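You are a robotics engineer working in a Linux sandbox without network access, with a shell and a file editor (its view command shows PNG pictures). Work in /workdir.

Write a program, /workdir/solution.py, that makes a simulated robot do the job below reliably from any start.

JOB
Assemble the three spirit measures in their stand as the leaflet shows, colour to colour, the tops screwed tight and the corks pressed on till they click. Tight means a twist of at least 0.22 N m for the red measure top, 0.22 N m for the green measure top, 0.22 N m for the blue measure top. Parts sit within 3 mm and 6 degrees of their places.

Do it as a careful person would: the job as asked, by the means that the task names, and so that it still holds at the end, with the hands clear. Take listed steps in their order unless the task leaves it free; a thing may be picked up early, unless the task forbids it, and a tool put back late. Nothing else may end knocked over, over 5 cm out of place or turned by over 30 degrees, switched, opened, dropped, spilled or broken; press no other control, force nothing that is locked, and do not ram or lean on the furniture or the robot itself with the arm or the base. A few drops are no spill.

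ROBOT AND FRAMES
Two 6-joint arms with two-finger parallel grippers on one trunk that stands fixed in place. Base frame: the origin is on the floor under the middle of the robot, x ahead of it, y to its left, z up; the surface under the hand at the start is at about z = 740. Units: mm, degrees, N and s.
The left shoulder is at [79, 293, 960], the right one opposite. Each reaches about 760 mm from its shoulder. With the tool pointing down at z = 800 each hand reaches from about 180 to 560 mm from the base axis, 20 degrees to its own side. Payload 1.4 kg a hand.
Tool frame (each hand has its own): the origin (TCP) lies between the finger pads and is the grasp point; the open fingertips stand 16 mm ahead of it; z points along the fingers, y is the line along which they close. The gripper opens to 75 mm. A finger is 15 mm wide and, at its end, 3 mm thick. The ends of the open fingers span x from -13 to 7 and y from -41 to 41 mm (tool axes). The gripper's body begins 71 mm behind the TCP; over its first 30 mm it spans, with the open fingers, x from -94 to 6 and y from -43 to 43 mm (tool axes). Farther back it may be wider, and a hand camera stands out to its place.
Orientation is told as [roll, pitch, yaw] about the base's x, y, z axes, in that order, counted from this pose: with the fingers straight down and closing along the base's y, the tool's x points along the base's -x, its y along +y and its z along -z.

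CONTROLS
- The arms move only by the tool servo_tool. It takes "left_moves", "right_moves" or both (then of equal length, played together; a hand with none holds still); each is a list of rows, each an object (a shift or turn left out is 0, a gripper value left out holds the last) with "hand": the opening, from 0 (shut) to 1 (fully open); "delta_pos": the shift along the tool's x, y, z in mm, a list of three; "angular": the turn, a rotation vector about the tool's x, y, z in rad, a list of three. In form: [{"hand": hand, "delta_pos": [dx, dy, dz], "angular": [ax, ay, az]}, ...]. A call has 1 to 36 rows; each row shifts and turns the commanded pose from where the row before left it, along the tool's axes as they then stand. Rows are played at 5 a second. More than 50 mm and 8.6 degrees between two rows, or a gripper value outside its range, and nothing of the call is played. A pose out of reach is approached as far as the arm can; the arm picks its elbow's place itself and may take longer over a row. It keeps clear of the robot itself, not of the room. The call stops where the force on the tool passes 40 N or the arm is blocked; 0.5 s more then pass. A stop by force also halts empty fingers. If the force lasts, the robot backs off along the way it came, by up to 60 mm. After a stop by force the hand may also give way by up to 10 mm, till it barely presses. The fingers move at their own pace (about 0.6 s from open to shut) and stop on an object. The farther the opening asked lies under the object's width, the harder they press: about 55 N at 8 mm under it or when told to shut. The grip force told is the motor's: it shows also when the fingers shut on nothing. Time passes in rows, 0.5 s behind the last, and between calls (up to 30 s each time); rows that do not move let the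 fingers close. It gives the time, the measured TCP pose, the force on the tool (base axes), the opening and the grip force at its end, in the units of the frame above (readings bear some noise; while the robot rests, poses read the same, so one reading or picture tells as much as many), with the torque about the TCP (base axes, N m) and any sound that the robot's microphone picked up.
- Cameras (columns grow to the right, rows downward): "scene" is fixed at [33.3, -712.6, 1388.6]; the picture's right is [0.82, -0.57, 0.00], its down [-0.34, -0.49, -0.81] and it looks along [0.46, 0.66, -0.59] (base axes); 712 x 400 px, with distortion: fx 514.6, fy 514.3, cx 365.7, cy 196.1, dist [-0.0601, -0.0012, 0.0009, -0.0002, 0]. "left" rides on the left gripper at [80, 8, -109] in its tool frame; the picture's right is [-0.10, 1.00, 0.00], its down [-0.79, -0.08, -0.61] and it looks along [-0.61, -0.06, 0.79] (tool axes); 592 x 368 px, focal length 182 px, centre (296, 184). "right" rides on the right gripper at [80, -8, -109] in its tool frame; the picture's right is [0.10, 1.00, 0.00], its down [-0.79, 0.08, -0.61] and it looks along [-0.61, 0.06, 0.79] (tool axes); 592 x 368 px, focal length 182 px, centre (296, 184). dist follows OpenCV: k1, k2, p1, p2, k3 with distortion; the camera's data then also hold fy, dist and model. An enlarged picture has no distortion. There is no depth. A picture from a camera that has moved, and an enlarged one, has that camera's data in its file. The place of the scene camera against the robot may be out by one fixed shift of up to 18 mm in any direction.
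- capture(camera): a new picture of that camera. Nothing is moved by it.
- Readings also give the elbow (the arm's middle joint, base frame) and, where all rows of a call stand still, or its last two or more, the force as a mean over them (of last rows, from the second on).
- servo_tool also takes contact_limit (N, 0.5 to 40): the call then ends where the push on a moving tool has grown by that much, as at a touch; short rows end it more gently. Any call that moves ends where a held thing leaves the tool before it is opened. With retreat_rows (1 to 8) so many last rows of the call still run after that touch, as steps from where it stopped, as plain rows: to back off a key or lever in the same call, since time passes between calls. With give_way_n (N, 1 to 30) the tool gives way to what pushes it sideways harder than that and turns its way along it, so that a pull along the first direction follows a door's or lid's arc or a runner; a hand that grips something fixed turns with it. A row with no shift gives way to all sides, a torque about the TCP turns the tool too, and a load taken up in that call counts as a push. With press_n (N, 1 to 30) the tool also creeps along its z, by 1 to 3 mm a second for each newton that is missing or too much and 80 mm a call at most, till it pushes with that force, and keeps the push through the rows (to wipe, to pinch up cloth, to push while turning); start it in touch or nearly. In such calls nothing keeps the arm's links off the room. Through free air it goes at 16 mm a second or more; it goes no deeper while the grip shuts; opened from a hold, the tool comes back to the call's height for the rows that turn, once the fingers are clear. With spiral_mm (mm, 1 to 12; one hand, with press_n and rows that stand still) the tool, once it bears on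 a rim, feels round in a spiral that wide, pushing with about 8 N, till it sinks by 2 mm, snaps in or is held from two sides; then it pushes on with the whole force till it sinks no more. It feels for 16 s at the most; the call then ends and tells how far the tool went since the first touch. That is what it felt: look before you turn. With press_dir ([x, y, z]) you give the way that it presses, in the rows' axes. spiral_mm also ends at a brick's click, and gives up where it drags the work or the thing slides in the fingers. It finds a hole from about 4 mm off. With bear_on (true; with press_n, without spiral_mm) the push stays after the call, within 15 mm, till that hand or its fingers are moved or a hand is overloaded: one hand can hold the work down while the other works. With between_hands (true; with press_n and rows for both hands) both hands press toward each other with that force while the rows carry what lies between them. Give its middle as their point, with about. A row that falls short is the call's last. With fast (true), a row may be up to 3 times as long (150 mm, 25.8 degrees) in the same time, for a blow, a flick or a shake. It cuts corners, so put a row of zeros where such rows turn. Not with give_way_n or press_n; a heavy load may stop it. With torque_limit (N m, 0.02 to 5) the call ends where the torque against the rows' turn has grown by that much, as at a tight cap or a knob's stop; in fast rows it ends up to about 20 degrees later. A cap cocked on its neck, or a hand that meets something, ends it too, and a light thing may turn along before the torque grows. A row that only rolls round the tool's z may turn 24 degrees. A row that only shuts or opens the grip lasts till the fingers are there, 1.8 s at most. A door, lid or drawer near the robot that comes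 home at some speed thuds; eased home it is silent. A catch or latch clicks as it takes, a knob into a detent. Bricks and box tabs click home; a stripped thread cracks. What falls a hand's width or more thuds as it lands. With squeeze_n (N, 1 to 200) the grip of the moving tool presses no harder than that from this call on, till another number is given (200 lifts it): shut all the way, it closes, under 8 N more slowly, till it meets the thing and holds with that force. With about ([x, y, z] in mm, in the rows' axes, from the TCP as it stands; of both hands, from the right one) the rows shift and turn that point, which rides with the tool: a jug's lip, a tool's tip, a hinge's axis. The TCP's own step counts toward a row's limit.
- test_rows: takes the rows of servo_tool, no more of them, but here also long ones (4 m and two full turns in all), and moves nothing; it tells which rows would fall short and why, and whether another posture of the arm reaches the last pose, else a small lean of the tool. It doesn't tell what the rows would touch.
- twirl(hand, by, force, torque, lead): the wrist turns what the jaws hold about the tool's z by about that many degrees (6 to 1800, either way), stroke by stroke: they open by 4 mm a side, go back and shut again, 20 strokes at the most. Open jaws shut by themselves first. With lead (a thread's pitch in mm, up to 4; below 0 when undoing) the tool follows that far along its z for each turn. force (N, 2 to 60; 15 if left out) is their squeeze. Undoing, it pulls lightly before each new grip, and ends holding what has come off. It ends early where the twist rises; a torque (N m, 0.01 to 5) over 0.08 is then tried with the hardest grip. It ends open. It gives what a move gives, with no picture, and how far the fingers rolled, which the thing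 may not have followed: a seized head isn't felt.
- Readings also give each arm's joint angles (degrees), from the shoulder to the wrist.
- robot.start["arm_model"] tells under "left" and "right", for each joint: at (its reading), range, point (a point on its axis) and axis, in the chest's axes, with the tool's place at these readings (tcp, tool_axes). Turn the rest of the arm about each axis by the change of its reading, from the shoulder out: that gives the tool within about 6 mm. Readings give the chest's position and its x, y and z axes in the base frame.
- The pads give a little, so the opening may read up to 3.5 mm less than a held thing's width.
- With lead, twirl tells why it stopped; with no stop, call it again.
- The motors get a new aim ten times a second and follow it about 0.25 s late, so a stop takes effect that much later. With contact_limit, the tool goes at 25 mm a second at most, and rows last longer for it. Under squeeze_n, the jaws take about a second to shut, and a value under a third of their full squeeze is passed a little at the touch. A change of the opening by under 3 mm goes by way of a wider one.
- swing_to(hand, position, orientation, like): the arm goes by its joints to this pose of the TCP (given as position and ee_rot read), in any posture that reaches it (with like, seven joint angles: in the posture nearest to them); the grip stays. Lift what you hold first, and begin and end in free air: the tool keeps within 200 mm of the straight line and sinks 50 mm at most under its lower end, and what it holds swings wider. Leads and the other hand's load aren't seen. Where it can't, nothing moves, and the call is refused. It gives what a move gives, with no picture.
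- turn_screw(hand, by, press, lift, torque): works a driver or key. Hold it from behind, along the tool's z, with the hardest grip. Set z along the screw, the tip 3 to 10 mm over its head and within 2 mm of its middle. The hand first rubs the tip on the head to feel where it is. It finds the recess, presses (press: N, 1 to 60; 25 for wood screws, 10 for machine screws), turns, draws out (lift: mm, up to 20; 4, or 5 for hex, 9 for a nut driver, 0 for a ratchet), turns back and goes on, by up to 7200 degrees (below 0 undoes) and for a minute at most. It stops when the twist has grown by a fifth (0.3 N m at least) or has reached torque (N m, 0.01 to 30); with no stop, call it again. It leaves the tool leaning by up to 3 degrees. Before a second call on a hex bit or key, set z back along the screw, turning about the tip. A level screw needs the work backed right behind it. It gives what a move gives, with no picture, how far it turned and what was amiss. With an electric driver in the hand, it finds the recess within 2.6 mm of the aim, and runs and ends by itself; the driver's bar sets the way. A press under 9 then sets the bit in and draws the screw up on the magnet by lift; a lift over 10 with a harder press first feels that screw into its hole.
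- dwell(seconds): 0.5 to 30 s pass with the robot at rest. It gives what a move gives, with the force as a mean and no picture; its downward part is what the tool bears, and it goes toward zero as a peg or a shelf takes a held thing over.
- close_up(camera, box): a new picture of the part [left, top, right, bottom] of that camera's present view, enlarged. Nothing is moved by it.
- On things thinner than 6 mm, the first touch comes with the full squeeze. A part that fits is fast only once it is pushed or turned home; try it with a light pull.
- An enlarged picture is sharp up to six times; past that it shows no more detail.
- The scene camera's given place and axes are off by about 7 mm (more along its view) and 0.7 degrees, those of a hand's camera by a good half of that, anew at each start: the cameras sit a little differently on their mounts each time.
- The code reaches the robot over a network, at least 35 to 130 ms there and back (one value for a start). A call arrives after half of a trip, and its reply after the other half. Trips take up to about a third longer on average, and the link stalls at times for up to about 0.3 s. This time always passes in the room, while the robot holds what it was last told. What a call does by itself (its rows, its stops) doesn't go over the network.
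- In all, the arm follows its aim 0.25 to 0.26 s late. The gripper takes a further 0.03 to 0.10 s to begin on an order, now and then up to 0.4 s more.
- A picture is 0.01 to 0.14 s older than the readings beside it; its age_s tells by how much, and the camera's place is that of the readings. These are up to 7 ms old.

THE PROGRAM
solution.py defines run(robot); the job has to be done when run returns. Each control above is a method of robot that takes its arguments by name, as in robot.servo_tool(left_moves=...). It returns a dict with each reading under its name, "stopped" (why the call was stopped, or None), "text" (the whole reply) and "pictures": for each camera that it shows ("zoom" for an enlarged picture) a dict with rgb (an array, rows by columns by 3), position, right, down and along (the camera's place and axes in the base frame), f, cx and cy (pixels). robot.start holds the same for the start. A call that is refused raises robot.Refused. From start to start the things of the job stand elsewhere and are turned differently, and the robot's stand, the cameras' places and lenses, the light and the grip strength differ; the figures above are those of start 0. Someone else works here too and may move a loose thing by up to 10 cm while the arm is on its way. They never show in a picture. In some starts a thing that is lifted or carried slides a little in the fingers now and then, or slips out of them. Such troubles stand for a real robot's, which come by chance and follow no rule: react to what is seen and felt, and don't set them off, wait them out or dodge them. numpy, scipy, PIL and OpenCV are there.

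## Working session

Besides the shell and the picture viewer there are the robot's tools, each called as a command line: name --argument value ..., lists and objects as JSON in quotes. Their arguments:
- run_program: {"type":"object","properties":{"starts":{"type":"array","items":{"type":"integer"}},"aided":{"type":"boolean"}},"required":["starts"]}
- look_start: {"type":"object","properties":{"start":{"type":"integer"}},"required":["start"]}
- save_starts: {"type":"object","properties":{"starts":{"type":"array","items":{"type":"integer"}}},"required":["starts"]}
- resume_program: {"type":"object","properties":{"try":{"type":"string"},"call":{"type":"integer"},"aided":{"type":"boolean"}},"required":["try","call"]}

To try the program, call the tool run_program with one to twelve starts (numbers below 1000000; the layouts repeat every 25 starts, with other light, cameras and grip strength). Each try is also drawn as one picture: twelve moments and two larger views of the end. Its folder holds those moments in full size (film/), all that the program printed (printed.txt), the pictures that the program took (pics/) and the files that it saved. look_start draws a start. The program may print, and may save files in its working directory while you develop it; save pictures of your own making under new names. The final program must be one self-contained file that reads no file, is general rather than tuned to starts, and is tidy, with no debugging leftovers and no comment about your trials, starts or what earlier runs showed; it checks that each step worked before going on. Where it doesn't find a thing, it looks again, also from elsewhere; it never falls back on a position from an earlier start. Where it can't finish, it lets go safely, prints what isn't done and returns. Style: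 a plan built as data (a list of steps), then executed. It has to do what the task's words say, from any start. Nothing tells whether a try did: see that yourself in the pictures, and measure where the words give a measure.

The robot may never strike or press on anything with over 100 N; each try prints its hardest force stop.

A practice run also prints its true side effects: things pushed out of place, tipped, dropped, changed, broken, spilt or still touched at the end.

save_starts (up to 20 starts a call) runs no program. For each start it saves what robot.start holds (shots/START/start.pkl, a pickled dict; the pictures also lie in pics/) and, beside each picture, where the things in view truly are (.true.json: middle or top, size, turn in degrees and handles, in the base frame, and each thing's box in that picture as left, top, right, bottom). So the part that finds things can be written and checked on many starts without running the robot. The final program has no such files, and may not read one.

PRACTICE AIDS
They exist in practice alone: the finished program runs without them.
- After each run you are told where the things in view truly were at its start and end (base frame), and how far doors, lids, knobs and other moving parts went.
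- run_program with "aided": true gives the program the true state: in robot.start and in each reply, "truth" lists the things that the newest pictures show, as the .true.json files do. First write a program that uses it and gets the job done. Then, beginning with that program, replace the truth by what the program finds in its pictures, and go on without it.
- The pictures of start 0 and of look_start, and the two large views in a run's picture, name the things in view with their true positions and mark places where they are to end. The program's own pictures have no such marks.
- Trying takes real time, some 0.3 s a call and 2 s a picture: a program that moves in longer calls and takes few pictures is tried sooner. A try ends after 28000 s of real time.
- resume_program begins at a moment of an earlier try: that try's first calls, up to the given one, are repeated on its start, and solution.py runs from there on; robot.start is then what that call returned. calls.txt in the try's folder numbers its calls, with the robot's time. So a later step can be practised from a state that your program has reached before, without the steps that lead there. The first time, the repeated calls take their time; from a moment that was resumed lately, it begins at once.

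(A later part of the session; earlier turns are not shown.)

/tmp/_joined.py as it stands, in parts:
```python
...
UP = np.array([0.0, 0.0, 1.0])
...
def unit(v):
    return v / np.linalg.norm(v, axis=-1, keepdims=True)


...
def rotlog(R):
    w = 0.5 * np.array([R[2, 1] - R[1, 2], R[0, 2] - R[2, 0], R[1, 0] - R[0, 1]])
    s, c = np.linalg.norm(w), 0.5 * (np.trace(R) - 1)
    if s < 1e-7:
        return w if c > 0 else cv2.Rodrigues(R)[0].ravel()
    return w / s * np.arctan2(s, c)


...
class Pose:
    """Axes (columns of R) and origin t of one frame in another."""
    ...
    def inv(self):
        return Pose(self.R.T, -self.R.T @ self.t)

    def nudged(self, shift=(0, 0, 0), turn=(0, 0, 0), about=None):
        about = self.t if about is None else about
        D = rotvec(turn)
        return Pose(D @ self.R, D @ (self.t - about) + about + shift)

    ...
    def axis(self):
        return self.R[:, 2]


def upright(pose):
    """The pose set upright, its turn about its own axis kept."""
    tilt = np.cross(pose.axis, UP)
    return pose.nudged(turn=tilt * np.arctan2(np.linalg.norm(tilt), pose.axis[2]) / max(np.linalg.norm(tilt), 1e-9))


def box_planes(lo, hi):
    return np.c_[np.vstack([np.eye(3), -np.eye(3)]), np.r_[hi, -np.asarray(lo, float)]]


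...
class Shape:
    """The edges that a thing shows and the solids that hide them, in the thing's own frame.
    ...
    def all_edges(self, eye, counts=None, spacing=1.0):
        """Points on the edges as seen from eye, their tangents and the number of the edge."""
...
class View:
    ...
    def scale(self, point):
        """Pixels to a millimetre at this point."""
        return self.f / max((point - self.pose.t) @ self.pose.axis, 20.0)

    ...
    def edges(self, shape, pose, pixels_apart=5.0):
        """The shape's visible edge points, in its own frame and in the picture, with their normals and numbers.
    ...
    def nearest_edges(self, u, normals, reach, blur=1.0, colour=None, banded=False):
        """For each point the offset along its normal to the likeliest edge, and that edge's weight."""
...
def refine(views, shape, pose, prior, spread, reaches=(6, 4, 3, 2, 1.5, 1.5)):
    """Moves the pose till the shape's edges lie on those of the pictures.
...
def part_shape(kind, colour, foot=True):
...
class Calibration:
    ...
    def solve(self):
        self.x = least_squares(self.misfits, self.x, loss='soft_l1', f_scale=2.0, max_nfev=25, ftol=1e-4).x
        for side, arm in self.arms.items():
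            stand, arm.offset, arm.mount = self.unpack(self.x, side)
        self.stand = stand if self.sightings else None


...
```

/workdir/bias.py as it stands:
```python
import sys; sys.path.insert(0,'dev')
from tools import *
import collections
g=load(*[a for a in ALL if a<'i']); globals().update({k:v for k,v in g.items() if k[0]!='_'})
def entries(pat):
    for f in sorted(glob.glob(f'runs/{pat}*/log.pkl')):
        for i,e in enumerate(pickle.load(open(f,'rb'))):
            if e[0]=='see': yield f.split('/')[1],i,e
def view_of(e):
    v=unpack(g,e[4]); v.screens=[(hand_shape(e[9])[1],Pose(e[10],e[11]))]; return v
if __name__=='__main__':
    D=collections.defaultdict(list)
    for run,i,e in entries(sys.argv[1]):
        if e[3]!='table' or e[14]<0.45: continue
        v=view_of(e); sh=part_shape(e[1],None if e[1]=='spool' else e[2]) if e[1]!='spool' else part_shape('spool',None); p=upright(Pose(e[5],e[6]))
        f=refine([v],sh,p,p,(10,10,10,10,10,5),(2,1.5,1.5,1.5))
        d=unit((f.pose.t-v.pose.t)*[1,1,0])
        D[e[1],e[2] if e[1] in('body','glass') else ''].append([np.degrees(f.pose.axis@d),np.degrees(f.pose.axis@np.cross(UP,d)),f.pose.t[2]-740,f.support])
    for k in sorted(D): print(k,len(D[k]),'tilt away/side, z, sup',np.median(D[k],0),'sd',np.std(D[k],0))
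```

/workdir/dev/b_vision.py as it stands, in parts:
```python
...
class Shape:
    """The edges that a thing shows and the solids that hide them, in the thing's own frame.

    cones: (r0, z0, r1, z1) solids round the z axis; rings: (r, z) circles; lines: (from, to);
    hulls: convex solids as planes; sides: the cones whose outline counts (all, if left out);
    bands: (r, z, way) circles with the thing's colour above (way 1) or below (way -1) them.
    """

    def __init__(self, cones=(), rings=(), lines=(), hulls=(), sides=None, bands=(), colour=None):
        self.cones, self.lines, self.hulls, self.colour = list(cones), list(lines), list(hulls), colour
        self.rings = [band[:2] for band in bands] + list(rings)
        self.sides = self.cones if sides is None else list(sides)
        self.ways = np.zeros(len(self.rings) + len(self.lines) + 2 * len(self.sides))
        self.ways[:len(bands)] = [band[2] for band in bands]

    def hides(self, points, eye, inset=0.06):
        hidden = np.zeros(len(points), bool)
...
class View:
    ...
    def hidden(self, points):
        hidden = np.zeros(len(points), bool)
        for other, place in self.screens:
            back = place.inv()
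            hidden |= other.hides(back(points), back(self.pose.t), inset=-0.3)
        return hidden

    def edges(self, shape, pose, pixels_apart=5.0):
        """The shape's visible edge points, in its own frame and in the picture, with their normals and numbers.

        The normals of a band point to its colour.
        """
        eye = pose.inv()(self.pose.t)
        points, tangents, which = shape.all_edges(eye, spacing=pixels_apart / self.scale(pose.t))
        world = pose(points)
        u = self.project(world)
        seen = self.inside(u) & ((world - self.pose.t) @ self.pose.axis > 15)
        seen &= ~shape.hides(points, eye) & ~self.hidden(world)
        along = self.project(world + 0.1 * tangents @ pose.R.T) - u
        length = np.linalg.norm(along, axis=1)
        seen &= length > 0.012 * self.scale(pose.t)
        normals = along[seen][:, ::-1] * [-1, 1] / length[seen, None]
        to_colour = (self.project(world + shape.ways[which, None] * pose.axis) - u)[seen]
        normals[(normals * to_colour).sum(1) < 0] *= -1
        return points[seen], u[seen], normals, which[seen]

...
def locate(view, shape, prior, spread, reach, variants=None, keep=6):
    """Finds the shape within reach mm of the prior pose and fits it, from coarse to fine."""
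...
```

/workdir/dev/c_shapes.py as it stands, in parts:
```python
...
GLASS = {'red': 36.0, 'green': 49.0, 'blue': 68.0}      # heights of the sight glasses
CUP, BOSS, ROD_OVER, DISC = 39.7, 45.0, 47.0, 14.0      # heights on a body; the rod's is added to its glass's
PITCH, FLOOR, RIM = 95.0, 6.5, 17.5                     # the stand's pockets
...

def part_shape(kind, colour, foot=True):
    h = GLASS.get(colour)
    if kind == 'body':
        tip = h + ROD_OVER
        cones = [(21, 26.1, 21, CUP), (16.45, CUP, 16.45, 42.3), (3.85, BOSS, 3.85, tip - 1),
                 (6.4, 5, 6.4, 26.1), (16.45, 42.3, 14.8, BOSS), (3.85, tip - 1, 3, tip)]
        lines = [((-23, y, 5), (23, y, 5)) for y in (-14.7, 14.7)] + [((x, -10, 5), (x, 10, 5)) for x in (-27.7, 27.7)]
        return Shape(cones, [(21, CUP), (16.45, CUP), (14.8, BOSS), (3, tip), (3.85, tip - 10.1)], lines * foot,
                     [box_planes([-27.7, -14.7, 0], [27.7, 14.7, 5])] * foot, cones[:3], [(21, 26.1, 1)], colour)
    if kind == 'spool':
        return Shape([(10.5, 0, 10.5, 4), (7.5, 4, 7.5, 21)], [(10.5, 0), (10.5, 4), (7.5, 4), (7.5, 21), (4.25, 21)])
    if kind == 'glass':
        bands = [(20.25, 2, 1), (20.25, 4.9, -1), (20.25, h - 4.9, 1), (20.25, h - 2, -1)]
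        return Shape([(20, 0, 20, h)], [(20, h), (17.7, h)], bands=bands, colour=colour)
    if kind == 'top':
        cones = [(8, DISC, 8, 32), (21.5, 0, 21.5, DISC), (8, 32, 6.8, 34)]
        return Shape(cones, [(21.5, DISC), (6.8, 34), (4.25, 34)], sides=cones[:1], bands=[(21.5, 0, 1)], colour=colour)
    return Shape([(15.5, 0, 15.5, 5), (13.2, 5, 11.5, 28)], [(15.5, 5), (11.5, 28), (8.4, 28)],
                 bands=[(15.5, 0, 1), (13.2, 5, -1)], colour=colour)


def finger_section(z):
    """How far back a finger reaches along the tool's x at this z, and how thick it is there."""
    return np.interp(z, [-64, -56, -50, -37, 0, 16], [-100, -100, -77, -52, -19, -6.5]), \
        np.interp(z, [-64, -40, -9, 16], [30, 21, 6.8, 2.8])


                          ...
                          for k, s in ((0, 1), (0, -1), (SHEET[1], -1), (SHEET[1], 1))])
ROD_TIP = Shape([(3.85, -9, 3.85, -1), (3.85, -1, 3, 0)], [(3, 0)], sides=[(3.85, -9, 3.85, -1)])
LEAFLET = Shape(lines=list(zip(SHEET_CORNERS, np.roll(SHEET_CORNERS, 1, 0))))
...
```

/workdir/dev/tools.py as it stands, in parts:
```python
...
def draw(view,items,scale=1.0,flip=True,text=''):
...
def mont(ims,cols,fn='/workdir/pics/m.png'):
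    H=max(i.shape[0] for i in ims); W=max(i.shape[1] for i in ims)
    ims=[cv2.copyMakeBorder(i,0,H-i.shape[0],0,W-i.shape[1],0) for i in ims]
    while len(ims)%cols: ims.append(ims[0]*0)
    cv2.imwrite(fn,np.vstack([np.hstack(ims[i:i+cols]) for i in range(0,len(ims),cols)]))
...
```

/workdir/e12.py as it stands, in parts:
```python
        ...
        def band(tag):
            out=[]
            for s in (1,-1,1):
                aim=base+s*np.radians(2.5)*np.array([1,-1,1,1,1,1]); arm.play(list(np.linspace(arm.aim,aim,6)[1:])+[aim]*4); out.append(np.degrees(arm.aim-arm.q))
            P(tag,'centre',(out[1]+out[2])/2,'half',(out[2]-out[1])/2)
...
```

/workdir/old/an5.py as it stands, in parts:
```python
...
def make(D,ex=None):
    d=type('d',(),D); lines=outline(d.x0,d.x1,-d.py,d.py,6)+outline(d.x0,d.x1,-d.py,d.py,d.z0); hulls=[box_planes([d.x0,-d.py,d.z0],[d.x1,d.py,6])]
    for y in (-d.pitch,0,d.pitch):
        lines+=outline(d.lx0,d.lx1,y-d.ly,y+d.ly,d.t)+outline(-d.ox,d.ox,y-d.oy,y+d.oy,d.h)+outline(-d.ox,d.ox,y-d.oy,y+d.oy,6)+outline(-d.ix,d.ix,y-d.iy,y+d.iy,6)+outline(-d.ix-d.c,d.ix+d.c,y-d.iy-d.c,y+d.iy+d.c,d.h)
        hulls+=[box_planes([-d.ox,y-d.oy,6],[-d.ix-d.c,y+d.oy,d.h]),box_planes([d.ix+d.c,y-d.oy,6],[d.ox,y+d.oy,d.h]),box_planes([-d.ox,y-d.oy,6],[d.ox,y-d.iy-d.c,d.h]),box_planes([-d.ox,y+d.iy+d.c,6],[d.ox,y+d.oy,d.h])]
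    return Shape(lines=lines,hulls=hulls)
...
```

View /workdir/pics/m.png

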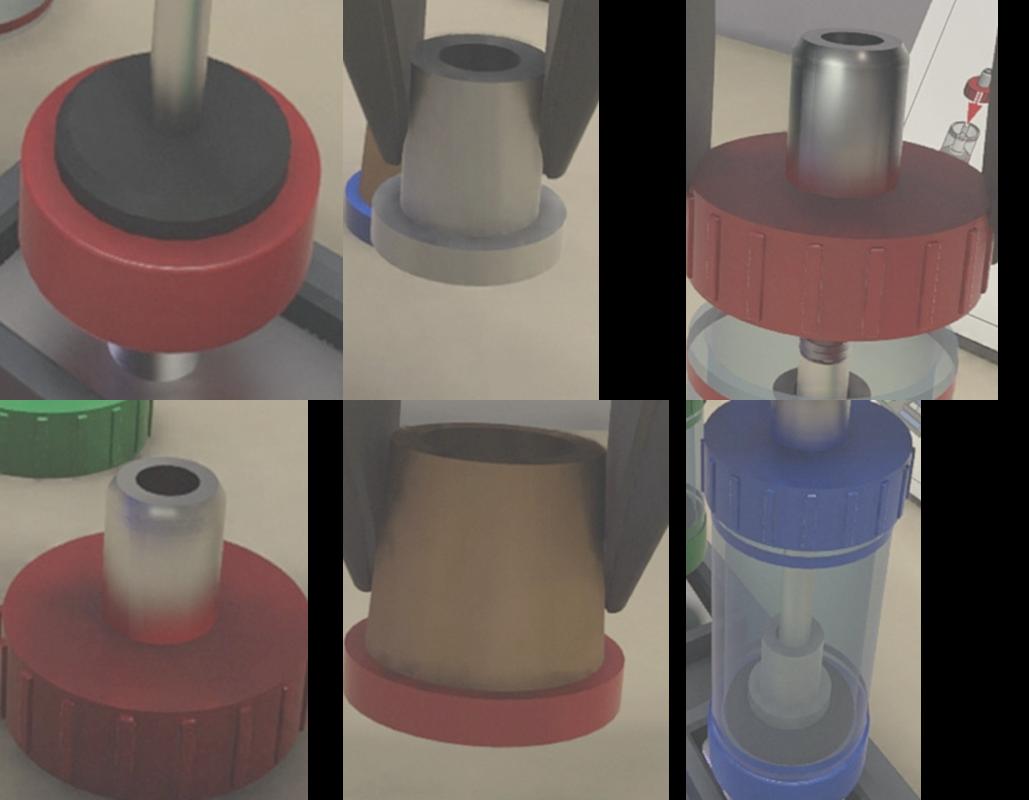

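```bash
cd /workdir; cat > refit.py <<'E'
import sys
from bias import *
from scipy.spatial import cKDTree
def fitd(make,D,free,obs,rounds=4,sp=(20,20,20,10,10,10)):
    for it in range(rounds):
        reach=[2.5,2,1.5,1.5,1.5,1.5][it]
        H=np.zeros((len(free),)*2); b=np.zeros(len(free)); sup=[]; tl=[]; res=collections.defaultdict(list)
        for o in obs:
            v,pose,ex,prior,spread=o; sh=make(D,ex); spread=spread or sp
            F=refine([v],sh,pose,Pose(prior.R,pose.t),spread,reaches=(reach,reach)); o[1]=pose=F.pose; sup.append(F.support)
            d=unit((pose.t-v.pose.t)*[1,1,0]); tl.append([np.degrees(pose.axis@d),pose.t[2]-740,ex[1]=='table'])
            P,u,n,w=v.edges(sh,pose)
            if len(u)<10: continue
            gap,wt=v.nearest_edges(u,n,reach,1.0,sh.colour,sh.ways[w]!=0)
            for k in set(w): res[k].append([np.mean(wt[w==k]*np.exp(-0.5*(gap[w==k]/0.8)**2)),(w==k).sum()])
            wt=wt/(1+(gap/(0.4*reach))**2)**2/(0.7*reach)**2
            eye=pose.inv()(v.pose.t); A,_,wh=sh.all_edges(eye,spacing=5/v.scale(pose.t)); cnt=np.bincount(wh).tolist()
            idx=cKDTree(A).query(P)[1]
            W=pose(P); p=(W-v.pose.t)@v.pose.R
            sl=np.c_[n,-(n*p[:,:2]).sum(1)/p[:,2]]*v.f/p[:,2:]@v.pose.R.T
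            Jp=np.c_[sl,np.cross(W-pose.t,sl)]; Jd=[]
            for k in free:
                E=dict(D);E[k]+=0.01
                Jd.append((((make(E,ex).all_edges(eye,cnt)[0]-A)[idx]@pose.R.T)*sl).sum(1)/0.01)
            Jd=np.array(Jd).T; K=np.diag(1/(np.array(spread)*([1]*3+[np.pi/180]*3))**2); dr=np.r_[0,0,0,rotlog(prior.R@pose.R.T)]
            Hpp=Jp.T@(Jp*wt[:,None])+K; Hpd=Jp.T@(Jd*wt[:,None]); S=np.linalg.solve(Hpp,Hpd)
            H+=Jd.T@(Jd*wt[:,None])-Hpd.T@S; b+=Jd.T@(wt*gap)-S.T@(Jp.T@(wt*gap)+K@dr)
        H+=np.eye(len(free))*4; st=np.linalg.solve(H,b)
        for k,s in zip(free,st): D[k]+=float(s)
    tl=np.array(tl); T=tl[tl[:,2]>0]
    print('n',len(obs),'support %.3f'%np.mean(sup),' '.join(f'{k}={D[k]:.2f}~{s:.2f}' for k,s in zip(free,np.sqrt(np.diag(np.linalg.inv(H))))),'| table tilt,z',np.median(T,0)[:2],np.std(T,0)[:2])
    print('   edge sup',' '.join(f'{k}:{np.mean(v,0)[0]:.2f}/{np.mean(v,0)[1]:.0f}' for k,v in sorted(res.items())))
    return D
def gather(kind,pat='017',n=90,places=('table','hand','stand'),least=0.5):
    E=[e for r,i,e in entries(pat) if e[1]==kind and e[14]>least and e[3] in places]
    T=[e for e in E if e[3]=='table']; O=[e for e in E if e[3]!='table']
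    E=T[:n//2]+O[::max(len(O)*2//n,1)]
    return [[view_of(e),Pose(e[5],e[6]),(e[2],e[3]),upright(Pose(e[5],e[6])),None] for e in E]
if __name__=='__main__':
  k=sys.argv[1]
  if k=='spool':
    mk=lambda D,ex:Shape([(10.5,0,10.5,D['f']),(D['r'],D['f'],D['r'],D['h'])],[(10.5,0),(10.5,D['f']),(D['r'],D['f']),(D['r'],D['h']),(D['i'],D['h'])])
    fitd(mk,dict(f=4,r=7.5,h=21,i=4.25),list('frhi'),gather('spool'))
  if k=='top':
    def mk(D,ex):
        c=[(D['s'],D['d'],D['s'],D['c']),(21.5,0,21.5,D['d']),(D['s'],D['c'],D['t'],D['h'])]
        return Shape(c,[(21.5,D['d']),(D['t'],D['h']),(D['i'],D['h'])],sides=c[:1],bands=[(D['b'],0,1)],colour=ex[0])
    fitd(mk,dict(s=8,d=14,c=32,t=6.8,h=34,i=4.25,b=21.5),list('sdthib'),gather('top'))
  if k=='cork':
    mk=lambda D,ex:Shape([(15.5,0,15.5,D['c']),(D['a'],D['c'],D['t'],D['h'])],[(15.5,D['c']),(D['t'],D['h']),(D['i'],D['h'])],bands=[(15.5,0,1),(D['a'],D['c'],-1)],colour=ex[0])
    fitd(mk,dict(c=5,a=13.2,t=11.5,h=28,i=8.4),list('cathi'),gather('cork'))
  if k=='glass':
    def mk(D,ex):
        h=D[ex[0]]; R=D['R']
        return Shape([(20,0,20,h)],[(20,h),(D['i'],h)],bands=[(R,D['a'],1),(R,D['b'],-1),(R,h-D['c'],1),(R,h-D['d'],-1)],colour=ex[0])
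    fitd(mk,dict(red=36,green=49,blue=68,R=20.25,i=17.7,a=2,b=4.9,c=4.9,d=2),['red','green','blue']+list('Ribcd'),gather('glass',n=140))
E
(python3 refit.py spool; python3 refit.py cork)& (python3 refit.py top; python3 refit.py glass); wait
```

```text
n 77 support 0.688 s=7.99~0.01 d=14.05~0.01 t=6.80~0.01 h=34.12~0.01 i=4.22~0.01 b=21.47~0.01 | table tilt,z [ 0.54 -3.45] [0.27 1.8 ]
   edge sup 0:0.64/66 1:0.72/117 2:0.64/44 3:0.86/27 4:0.62/18 5:0.58/18
n 85 support 0.691 f=4.05~0.01 r=7.49~0.00 h=21.04~0.01 i=4.29~0.01 | table tilt,z [ 0.38 -2.22] [0.22 1.41]
   edge sup 0:0.68/49 1:0.74/64 2:0.45/35 3:0.73/56 4:0.81/39 5:0.64/6 6:0.69/6 7:0.63/17 8:0.60/16
n 90 support 0.724 c=5.05~0.01 a=13.23~0.00 t=11.49~0.00 h=28.12~0.01 i=8.44~0.01 | table tilt,z [ 0.43 -3.25] [0.23 1.21]
   edge sup 0:0.60/63 1:0.70/55 2:0.74/79 3:0.78/94 4:0.73/69 5:0.58/6 6:0.54/6 7:0.82/20 8:0.82/19
n 103 support 0.531 red=36.05~0.02 green=49.10~0.03 blue=67.99~0.04 R=20.16~0.01 i=17.74~0.01 b=4.93~0.01 c=5.00~0.01 d=2.10~0.01 | table tilt,z [ 0.42 -0.68] [ 0.37 15.83]
   edge sup 0:0.57/52 1:0.64/52 2:0.72/51 3:0.65/51 4:0.39/100 5:0.23/92 6:0.74/37 7:0.72/37
```

```bash
cd /workdir; cat > refit2.py <<'E'
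from refit import *
def mk(D,ex,cuptop=False):
    tip=D[ex[0]]; r=D['rod']; B=D['B']
    cones=[(D['R'],27,D['R'],39.2),(D['br'],40,D['br'],D['bs']),(r,B,r,tip-11),(6.4,5,6.4,26),(D['br'],D['bs'],D['bt'],B),(r,tip-11,r,tip-1),(r,tip-1,D['tr'],tip),(20.3,39.2,20.3,40),(20.3,26.2,20.3,27)]
    fx,fy,fz=D['fx'],D['fy'],D['fz']
    lines=[((-23,y,fz),(23,y,fz)) for y in (-fy,fy)]+[((x,-10,fz),(x,10,fz)) for x in (-fx,fx)]
    if ex[1]=='stand': lines=[]
    return Shape(cones,[(D['br'],40),(D['bt'],B),(D['tr'],tip),(r,tip-D['th'])]+[(D['cr'],D['cz'])]*cuptop,lines,[box_planes([-fx,-fy,0],[fx,fy,fz])],cones[:3],[(D['lr'],D['lz'],1)],ex[0])
D=dict(R=20.95,red=83.3,green=96.3,blue=115.3,rod=3.85,B=45.2,br=16.45,bs=42.5,bt=14.8,tr=3,th=10.1,fx=27.7,fy=14.7,fz=5,lr=20.75,lz=26.3,cr=20.75,cz=39.75)
obs=gather('body',n=200,least=0.5)
for o in obs:
    if o[2][1]=='table':
        d=unit((o[1].t-o[0].pose.t)*[1,1,0]); o[3]=o[3].nudged(turn=np.cross(UP,d)*np.radians(0.43)); o[4]=(20,20,20,0.08,0.08,10)
free=['red','green','blue','rod','B','br','bt','tr','th','fx','fy','fz','lr','lz']
if sys.argv[1]=='a': fitd(mk,D,free,obs,5)
else: fitd(lambda D,e:mk(D,e,True),D,free+['cr','cz'],obs,5)
for pl in ('table','hand','stand'):
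    t=[np.degrees(o[1].axis@unit((o[1].t-o[0].pose.t)*[1,1,0])) for o in obs if o[2][1]==pl]; print(pl,len(t),np.median(t).round(2),np.std(t).round(2))
E
python3 refit2.py a > /tmp/a.txt & python3 refit2.py b; wait; cat /tmp/a.txt
```

```text
n 136 support 0.621 red=83.21~0.07 green=96.42~0.09 blue=115.46~0.11 rod=3.81~0.01 B=44.99~0.02 br=16.48~0.01 bt=14.74~0.01 tr=2.84~0.08 th=10.26~0.07 fx=27.84~0.02 fy=14.52~0.02 fz=4.69~0.03 lr=20.69~0.02 lz=25.96~0.02 cr=20.93~0.01 cz=39.64~0.01 | table tilt,z [ 0.43 -2.73] [0.01 2.1 ]
   edge sup 0:0.72/36 1:0.87/34 2:0.33/56 3:0.45/7 4:0.38/7 5:0.70/72 6:0.64/14 7:0.60/13 8:0.70/6 9:0.71/6 10:0.66/15 11:0.67/15 12:0.87/2 13:0.89/2 14:0.54/11 15:0.48/11
table 33 0.43 0.01
hand 37 0.36 0.8
stand 66 0.65 0.3
n 136 support 0.598 red=83.21~0.07 green=96.29~0.10 blue=115.30~0.13 rod=3.80~0.01 B=44.98~0.02 br=16.46~0.01 bt=14.68~0.01 tr=2.91~0.07 th=10.21~0.07 fx=27.79~0.02 fy=14.48~0.02 fz=4.66~0.04 lr=20.75~0.02 lz=26.01~0.02 | table tilt,z [ 0.43 -2.69] [0.01 2.06]
   edge sup 0:0.71/37 1:0.88/34 2:0.34/56 3:0.45/8 4:0.41/7 5:0.66/14 6:0.60/13 7:0.70/6 8:0.71/6 9:0.66/15 10:0.65/15 11:0.84/2 12:0.86/2 13:0.56/11 14:0.50/11
table 33 0.43 0.01
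hand 37 0.45 0.81
stand 66 0.25 0.47
```

```bash
cd /workdir; python3 - <<'E'
import sys; sys.argv=['']
from bias import *
ims=[]
for r,i,e in entries('017'):
    if (e[1] in('glass','spool') and e[14]<0.36) or (e[1]=='top' and e[14]<0.4):
        ims.append((r,i,e))
print([(r[-1],i,e[1],e[3],round(e[14],2)) for r,i,e in ims])
sel=[ims[k] for k in (0,2,5,11,12,13,14,16,17) if k<len(ims)]
mont([draw(view_of(e),[(part_shape(e[1],None if e[1]=='spool' else e[2]),Pose(e[5],e[6]))],0.72,text=f'{r[-1]} {i} {e[1]} {e[3]} {e[14]:.2f}') for r,i,e in sel],3)
E
```

```text
[('0', 183, 'spool', 'hand', 0.32), ('0', 184, 'spool', 'hand', 0.32), ('0', 194, 'spool', 'hand', 0.31), ('0', 195, 'spool', 'hand', 0.32), ('0', 385, 'glass', 'table', 0.31), ('0', 393, 'glass', 'table', 0.31), ('0', 401, 'glass', 'table', 0.31), ('0', 409, 'glass', 'table', 0.32), ('0', 417, 'glass', 'table', 0.31), ('0', 425, 'glass', 'table', 0.31), ('0', 583, 'top', 'table', 0.07), ('1', 684, 'top', 'stand', 0.34), ('2', 382, 'glass', 'hand', 0.31), ('2', 383, 'glass', 'hand', 0.3), ('2', 465, 'glass', 'stand', 0.17), ('2', 467, 'glass', 'stand', 0.34)]
```

View /workdir/pics/m.png

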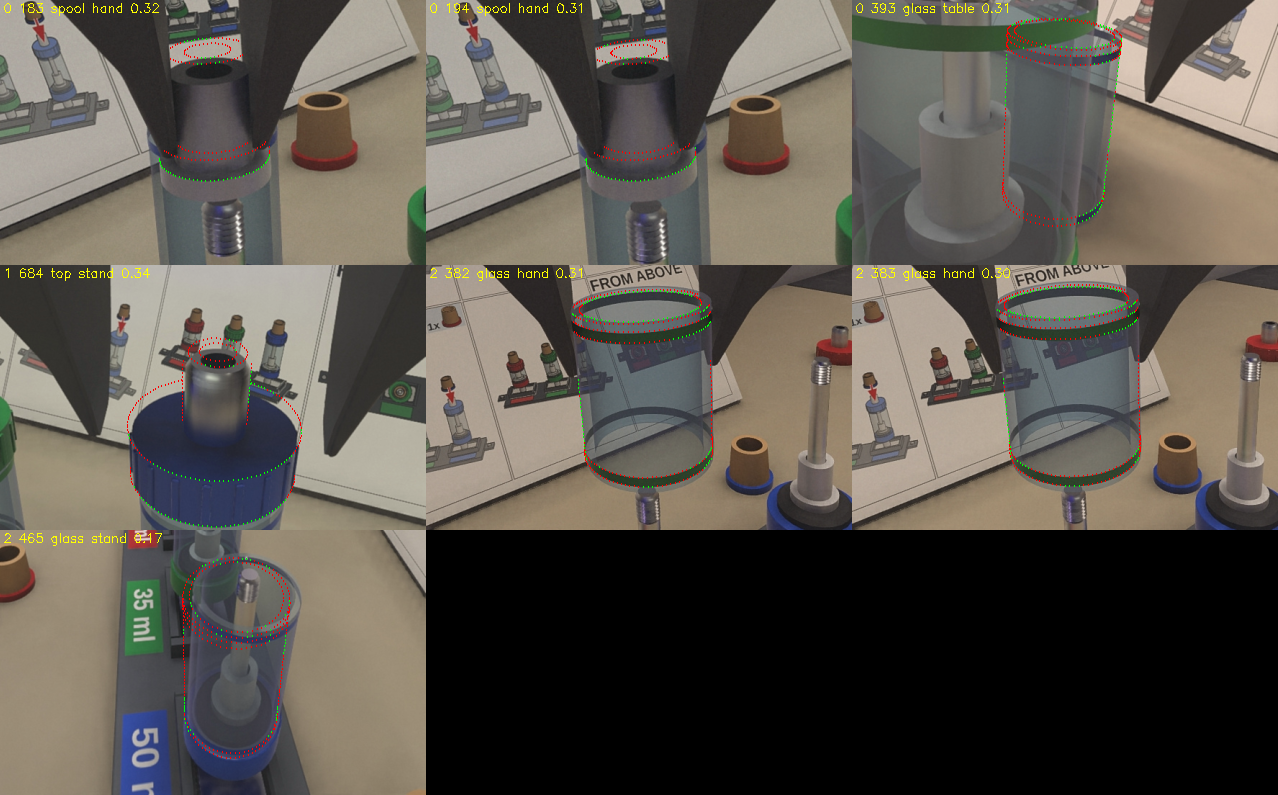

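```bash
cd /workdir; python3 - <<'E'
p='dev/c_shapes.py'; s=open(p).read()
a=s.index("def part_shape"); b=s.index("def finger_section")
s=s[:a]+'''def part_shape(kind, colour, foot=True):
    h = GLASS.get(colour)
    if kind == 'body':
        tip = h + ROD_OVER
        cones = [(20.9, 26.6, 20.9, 39.4), (16.41, CUP, 16.41, 42.5), (3.8, BOSS, 3.8, tip - 1),
                 (6.4, 5, 6.4, 26.6), (16.41, 42.5, 14.64, BOSS), (3.8, tip - 1, 2.9, tip)]
        lines = [((-23, y, 4.8), (23, y, 4.8)) for y in (-14.5, 14.5)] + [((x, -10, 4.8), (x, 10, 4.8)) for x in (-27.7, 27.7)]
        return Shape(cones, [(16.41, CUP), (14.64, BOSS), (2.9, tip), (3.8, tip - 10.2)], lines * foot,
                     [box_planes([-27.7, -14.5, 0], [27.7, 14.5, 4.8])] * foot, cones[:3], [(20.69, 26.05, 1)], colour)
    if kind == 'spool':
        return Shape([(10.47, 0, 10.47, 4), (7.47, 4, 7.47, 21)], [(10.47, 0), (10.47, 4), (7.47, 4), (7.47, 21), (4.28, 21)])
    if kind == 'glass':
        bands = [(20.1, 2, 1), (20.1, 4.95, -1), (20.1, h - 4.95, 1), (20.1, h - 2.05, -1)]
        return Shape([(19.94, 0, 19.94, h)], [(19.94, h)], bands=bands, colour=colour, through=[band[:2] for band in bands])
    if kind == 'top':
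        cones = [(7.97, DISC, 7.97, 32), (21.43, 0, 21.43, DISC), (7.97, 32, 6.78, 34)]
        return Shape(cones, [(21.43, DISC), (6.78, 34), (4.2, 34)], sides=cones[:1], bands=[(21.43, 0, 1)], colour=colour)
    return Shape([(15.45, 0, 15.45, 5), (13.19, 5, 11.46, 28)], [(15.45, 5), (11.46, 28), (8.41, 28)],
                 bands=[(15.45, 0, 1), (13.19, 5, -1)], colour=colour)


'''+s[b:]
s=s.replace("39.7, 45.0, 47.0, 14.0","40.0, 45.0, 47.0, 14.0")
s=s.replace("ROD_TIP = Shape([(3.85, -9, 3.85, -1), (3.85, -1, 3, 0)], [(3, 0)], sides=[(3.85, -9, 3.85, -1)])","ROD_TIP = Shape([(3.8, -9, 3.8, -1), (3.8, -1, 2.9, 0)], [(2.9, 0)], sides=[(3.8, -9, 3.8, -1)])")
open(p,'w').write(s)
p='dev/b_vision.py'; s=open(p).read()
s=s.replace('''    bands: (r, z, way) circles with the thing's colour above (way 1) or below (way -1) them.
''','''    bands: (r, z, way) circles with the thing's colour above (way 1) or below (way -1) them;
    through: circles whose far side shows through the thing.
''')
s=s.replace("bands=(), colour=None):","bands=(), colour=None, through=()):")
s=s.replace("        self.rings = [band[:2] for band in bands] + list(rings)\n","        self.rings = [band[:2] for band in bands] + list(through) + list(rings)\n")
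s=s.replace('''        self.ways[:len(bands)] = [band[2] for band in bands]
''','''        self.ways[:len(bands)] = [band[2] for band in bands]
        self.behind = np.isin(np.arange(len(self.ways)), len(bands) + np.arange(len(through)))
''')
s=s.replace("seen &= ~shape.hides(points, eye) & ~self.hidden(world)","seen &= (shape.hides(points, eye) == shape.behind[which]) & ~self.hidden(world)")
open(p,'w').write(s)
E
cat > bench.py <<'E'
import sys
from bias import *
rng=np.random.default_rng(0); kinds=sys.argv[2].split(','); n=int(sys.argv[3])
for kind in kinds:
    E=[(r,i,e) for r,i,e in entries(sys.argv[1]) if e[1]==kind and e[14]>0.42]; E=E[::max(len(E)//n,1)]
    bad=[]; sups=collections.defaultdict(list); t0=time.time(); N=0
    for r,i,e in E:
        v=view_of(e); sh=part_shape(kind,None if kind=='spool' else e[2]); p=Pose(e[5],e[6])
        ref=refine([v],sh,p,p,(3,3,3,2,2,3),(2,1.5,1.5)); sups[e[3]].append(ref.support)
        for k in range(2):
            d=unit(rng.normal(size=3))*rng.uniform(2,5.5); pr=ref.pose.nudged(d,np.radians(rng.normal(size=3))*[1.5,1.5,1],ref.pose(UP*15))
            f=locate(v,sh,pr,(3,3,3,2,2,3),6); err=np.linalg.norm(f.pose(UP*20)-ref.pose(UP*20)); N+=1
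            if err>1.0: bad.append(f'{r[-1]}:{i}{e[3][0]} {err:.1f} {f.support:.2f}/{ref.support:.2f}')
    print(kind,len(bad),'of',N,'%.2fs'%((time.time()-t0)/N),{k:np.percentile(v,[0,50]).round(2).tolist() for k,v in sups.items()},bad[:10],flush=True)
E
python3 bench.py 017 glass,cork,top 60 > /tmp/a.txt & python3 bench.py 017 spool,body 60; wait; cat /tmp/a.txt
```

```text
spool 9 of 138 0.08s {'table': [0.41, 0.62], 'hand': [0.53, 0.73], 'stand': [0.66, 0.67]} ['0:168h 7.1 0.33/0.70', '0:198h 3.7 0.24/0.71', '0:211h 3.8 0.24/0.73', '0:211h 4.0 0.30/0.73', '0:216h 5.1 0.25/0.73', '0:232h 3.7 0.26/0.72', '0:232h 3.7 0.26/0.72', '1:55t 1.8 0.33/0.59', '2:290h 1.8 0.40/0.69']
body 25 of 140 0.12s {'table': [0.58, 0.65], 'hand': [0.5, 0.58], 'stand': [0.3, 0.51]} ['0:84h 1.6 0.50/0.50', '0:93h 1.5 0.57/0.55', '0:109h 1.0 0.49/0.52', '0:115t 1.3 0.69/0.68', '0:115t 1.3 0.69/0.68', '0:206s 1.4 0.45/0.51', '0:299s 1.3 0.48/0.48', '0:299s 1.3 0.48/0.48', '0:336s 1.1 0.32/0.30', '1:83t 1.5 0.56/0.58']
glass 14 of 126 0.16s {'table': [0.34, 0.51], 'hand': [0.28, 0.61], 'stand': [0.27, 0.45]} ['0:318h 1.5 0.73/0.39', '0:318h 1.5 0.73/0.39', '0:389t 1.1 0.34/0.48', '1:308h 1.2 0.30/0.29', '1:318h 2.4 0.53/0.28', '1:360t 2.3 0.51/0.34', '1:652s 1.4 0.45/0.67', '2:380h 2.4 0.42/0.61', '2:410h 1.8 0.68/0.38', '2:410h 1.8 0.68/0.38']
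cork 0 of 180 0.11s {'table': [0.55, 0.73], 'hand': [0.59, 0.74], 'stand': [0.58, 0.67]} []
top 0 of 136 0.10s {'table': [0.65, 0.71], 'hand': [0.58, 0.75], 'stand': [0.34, 0.68]} []
```

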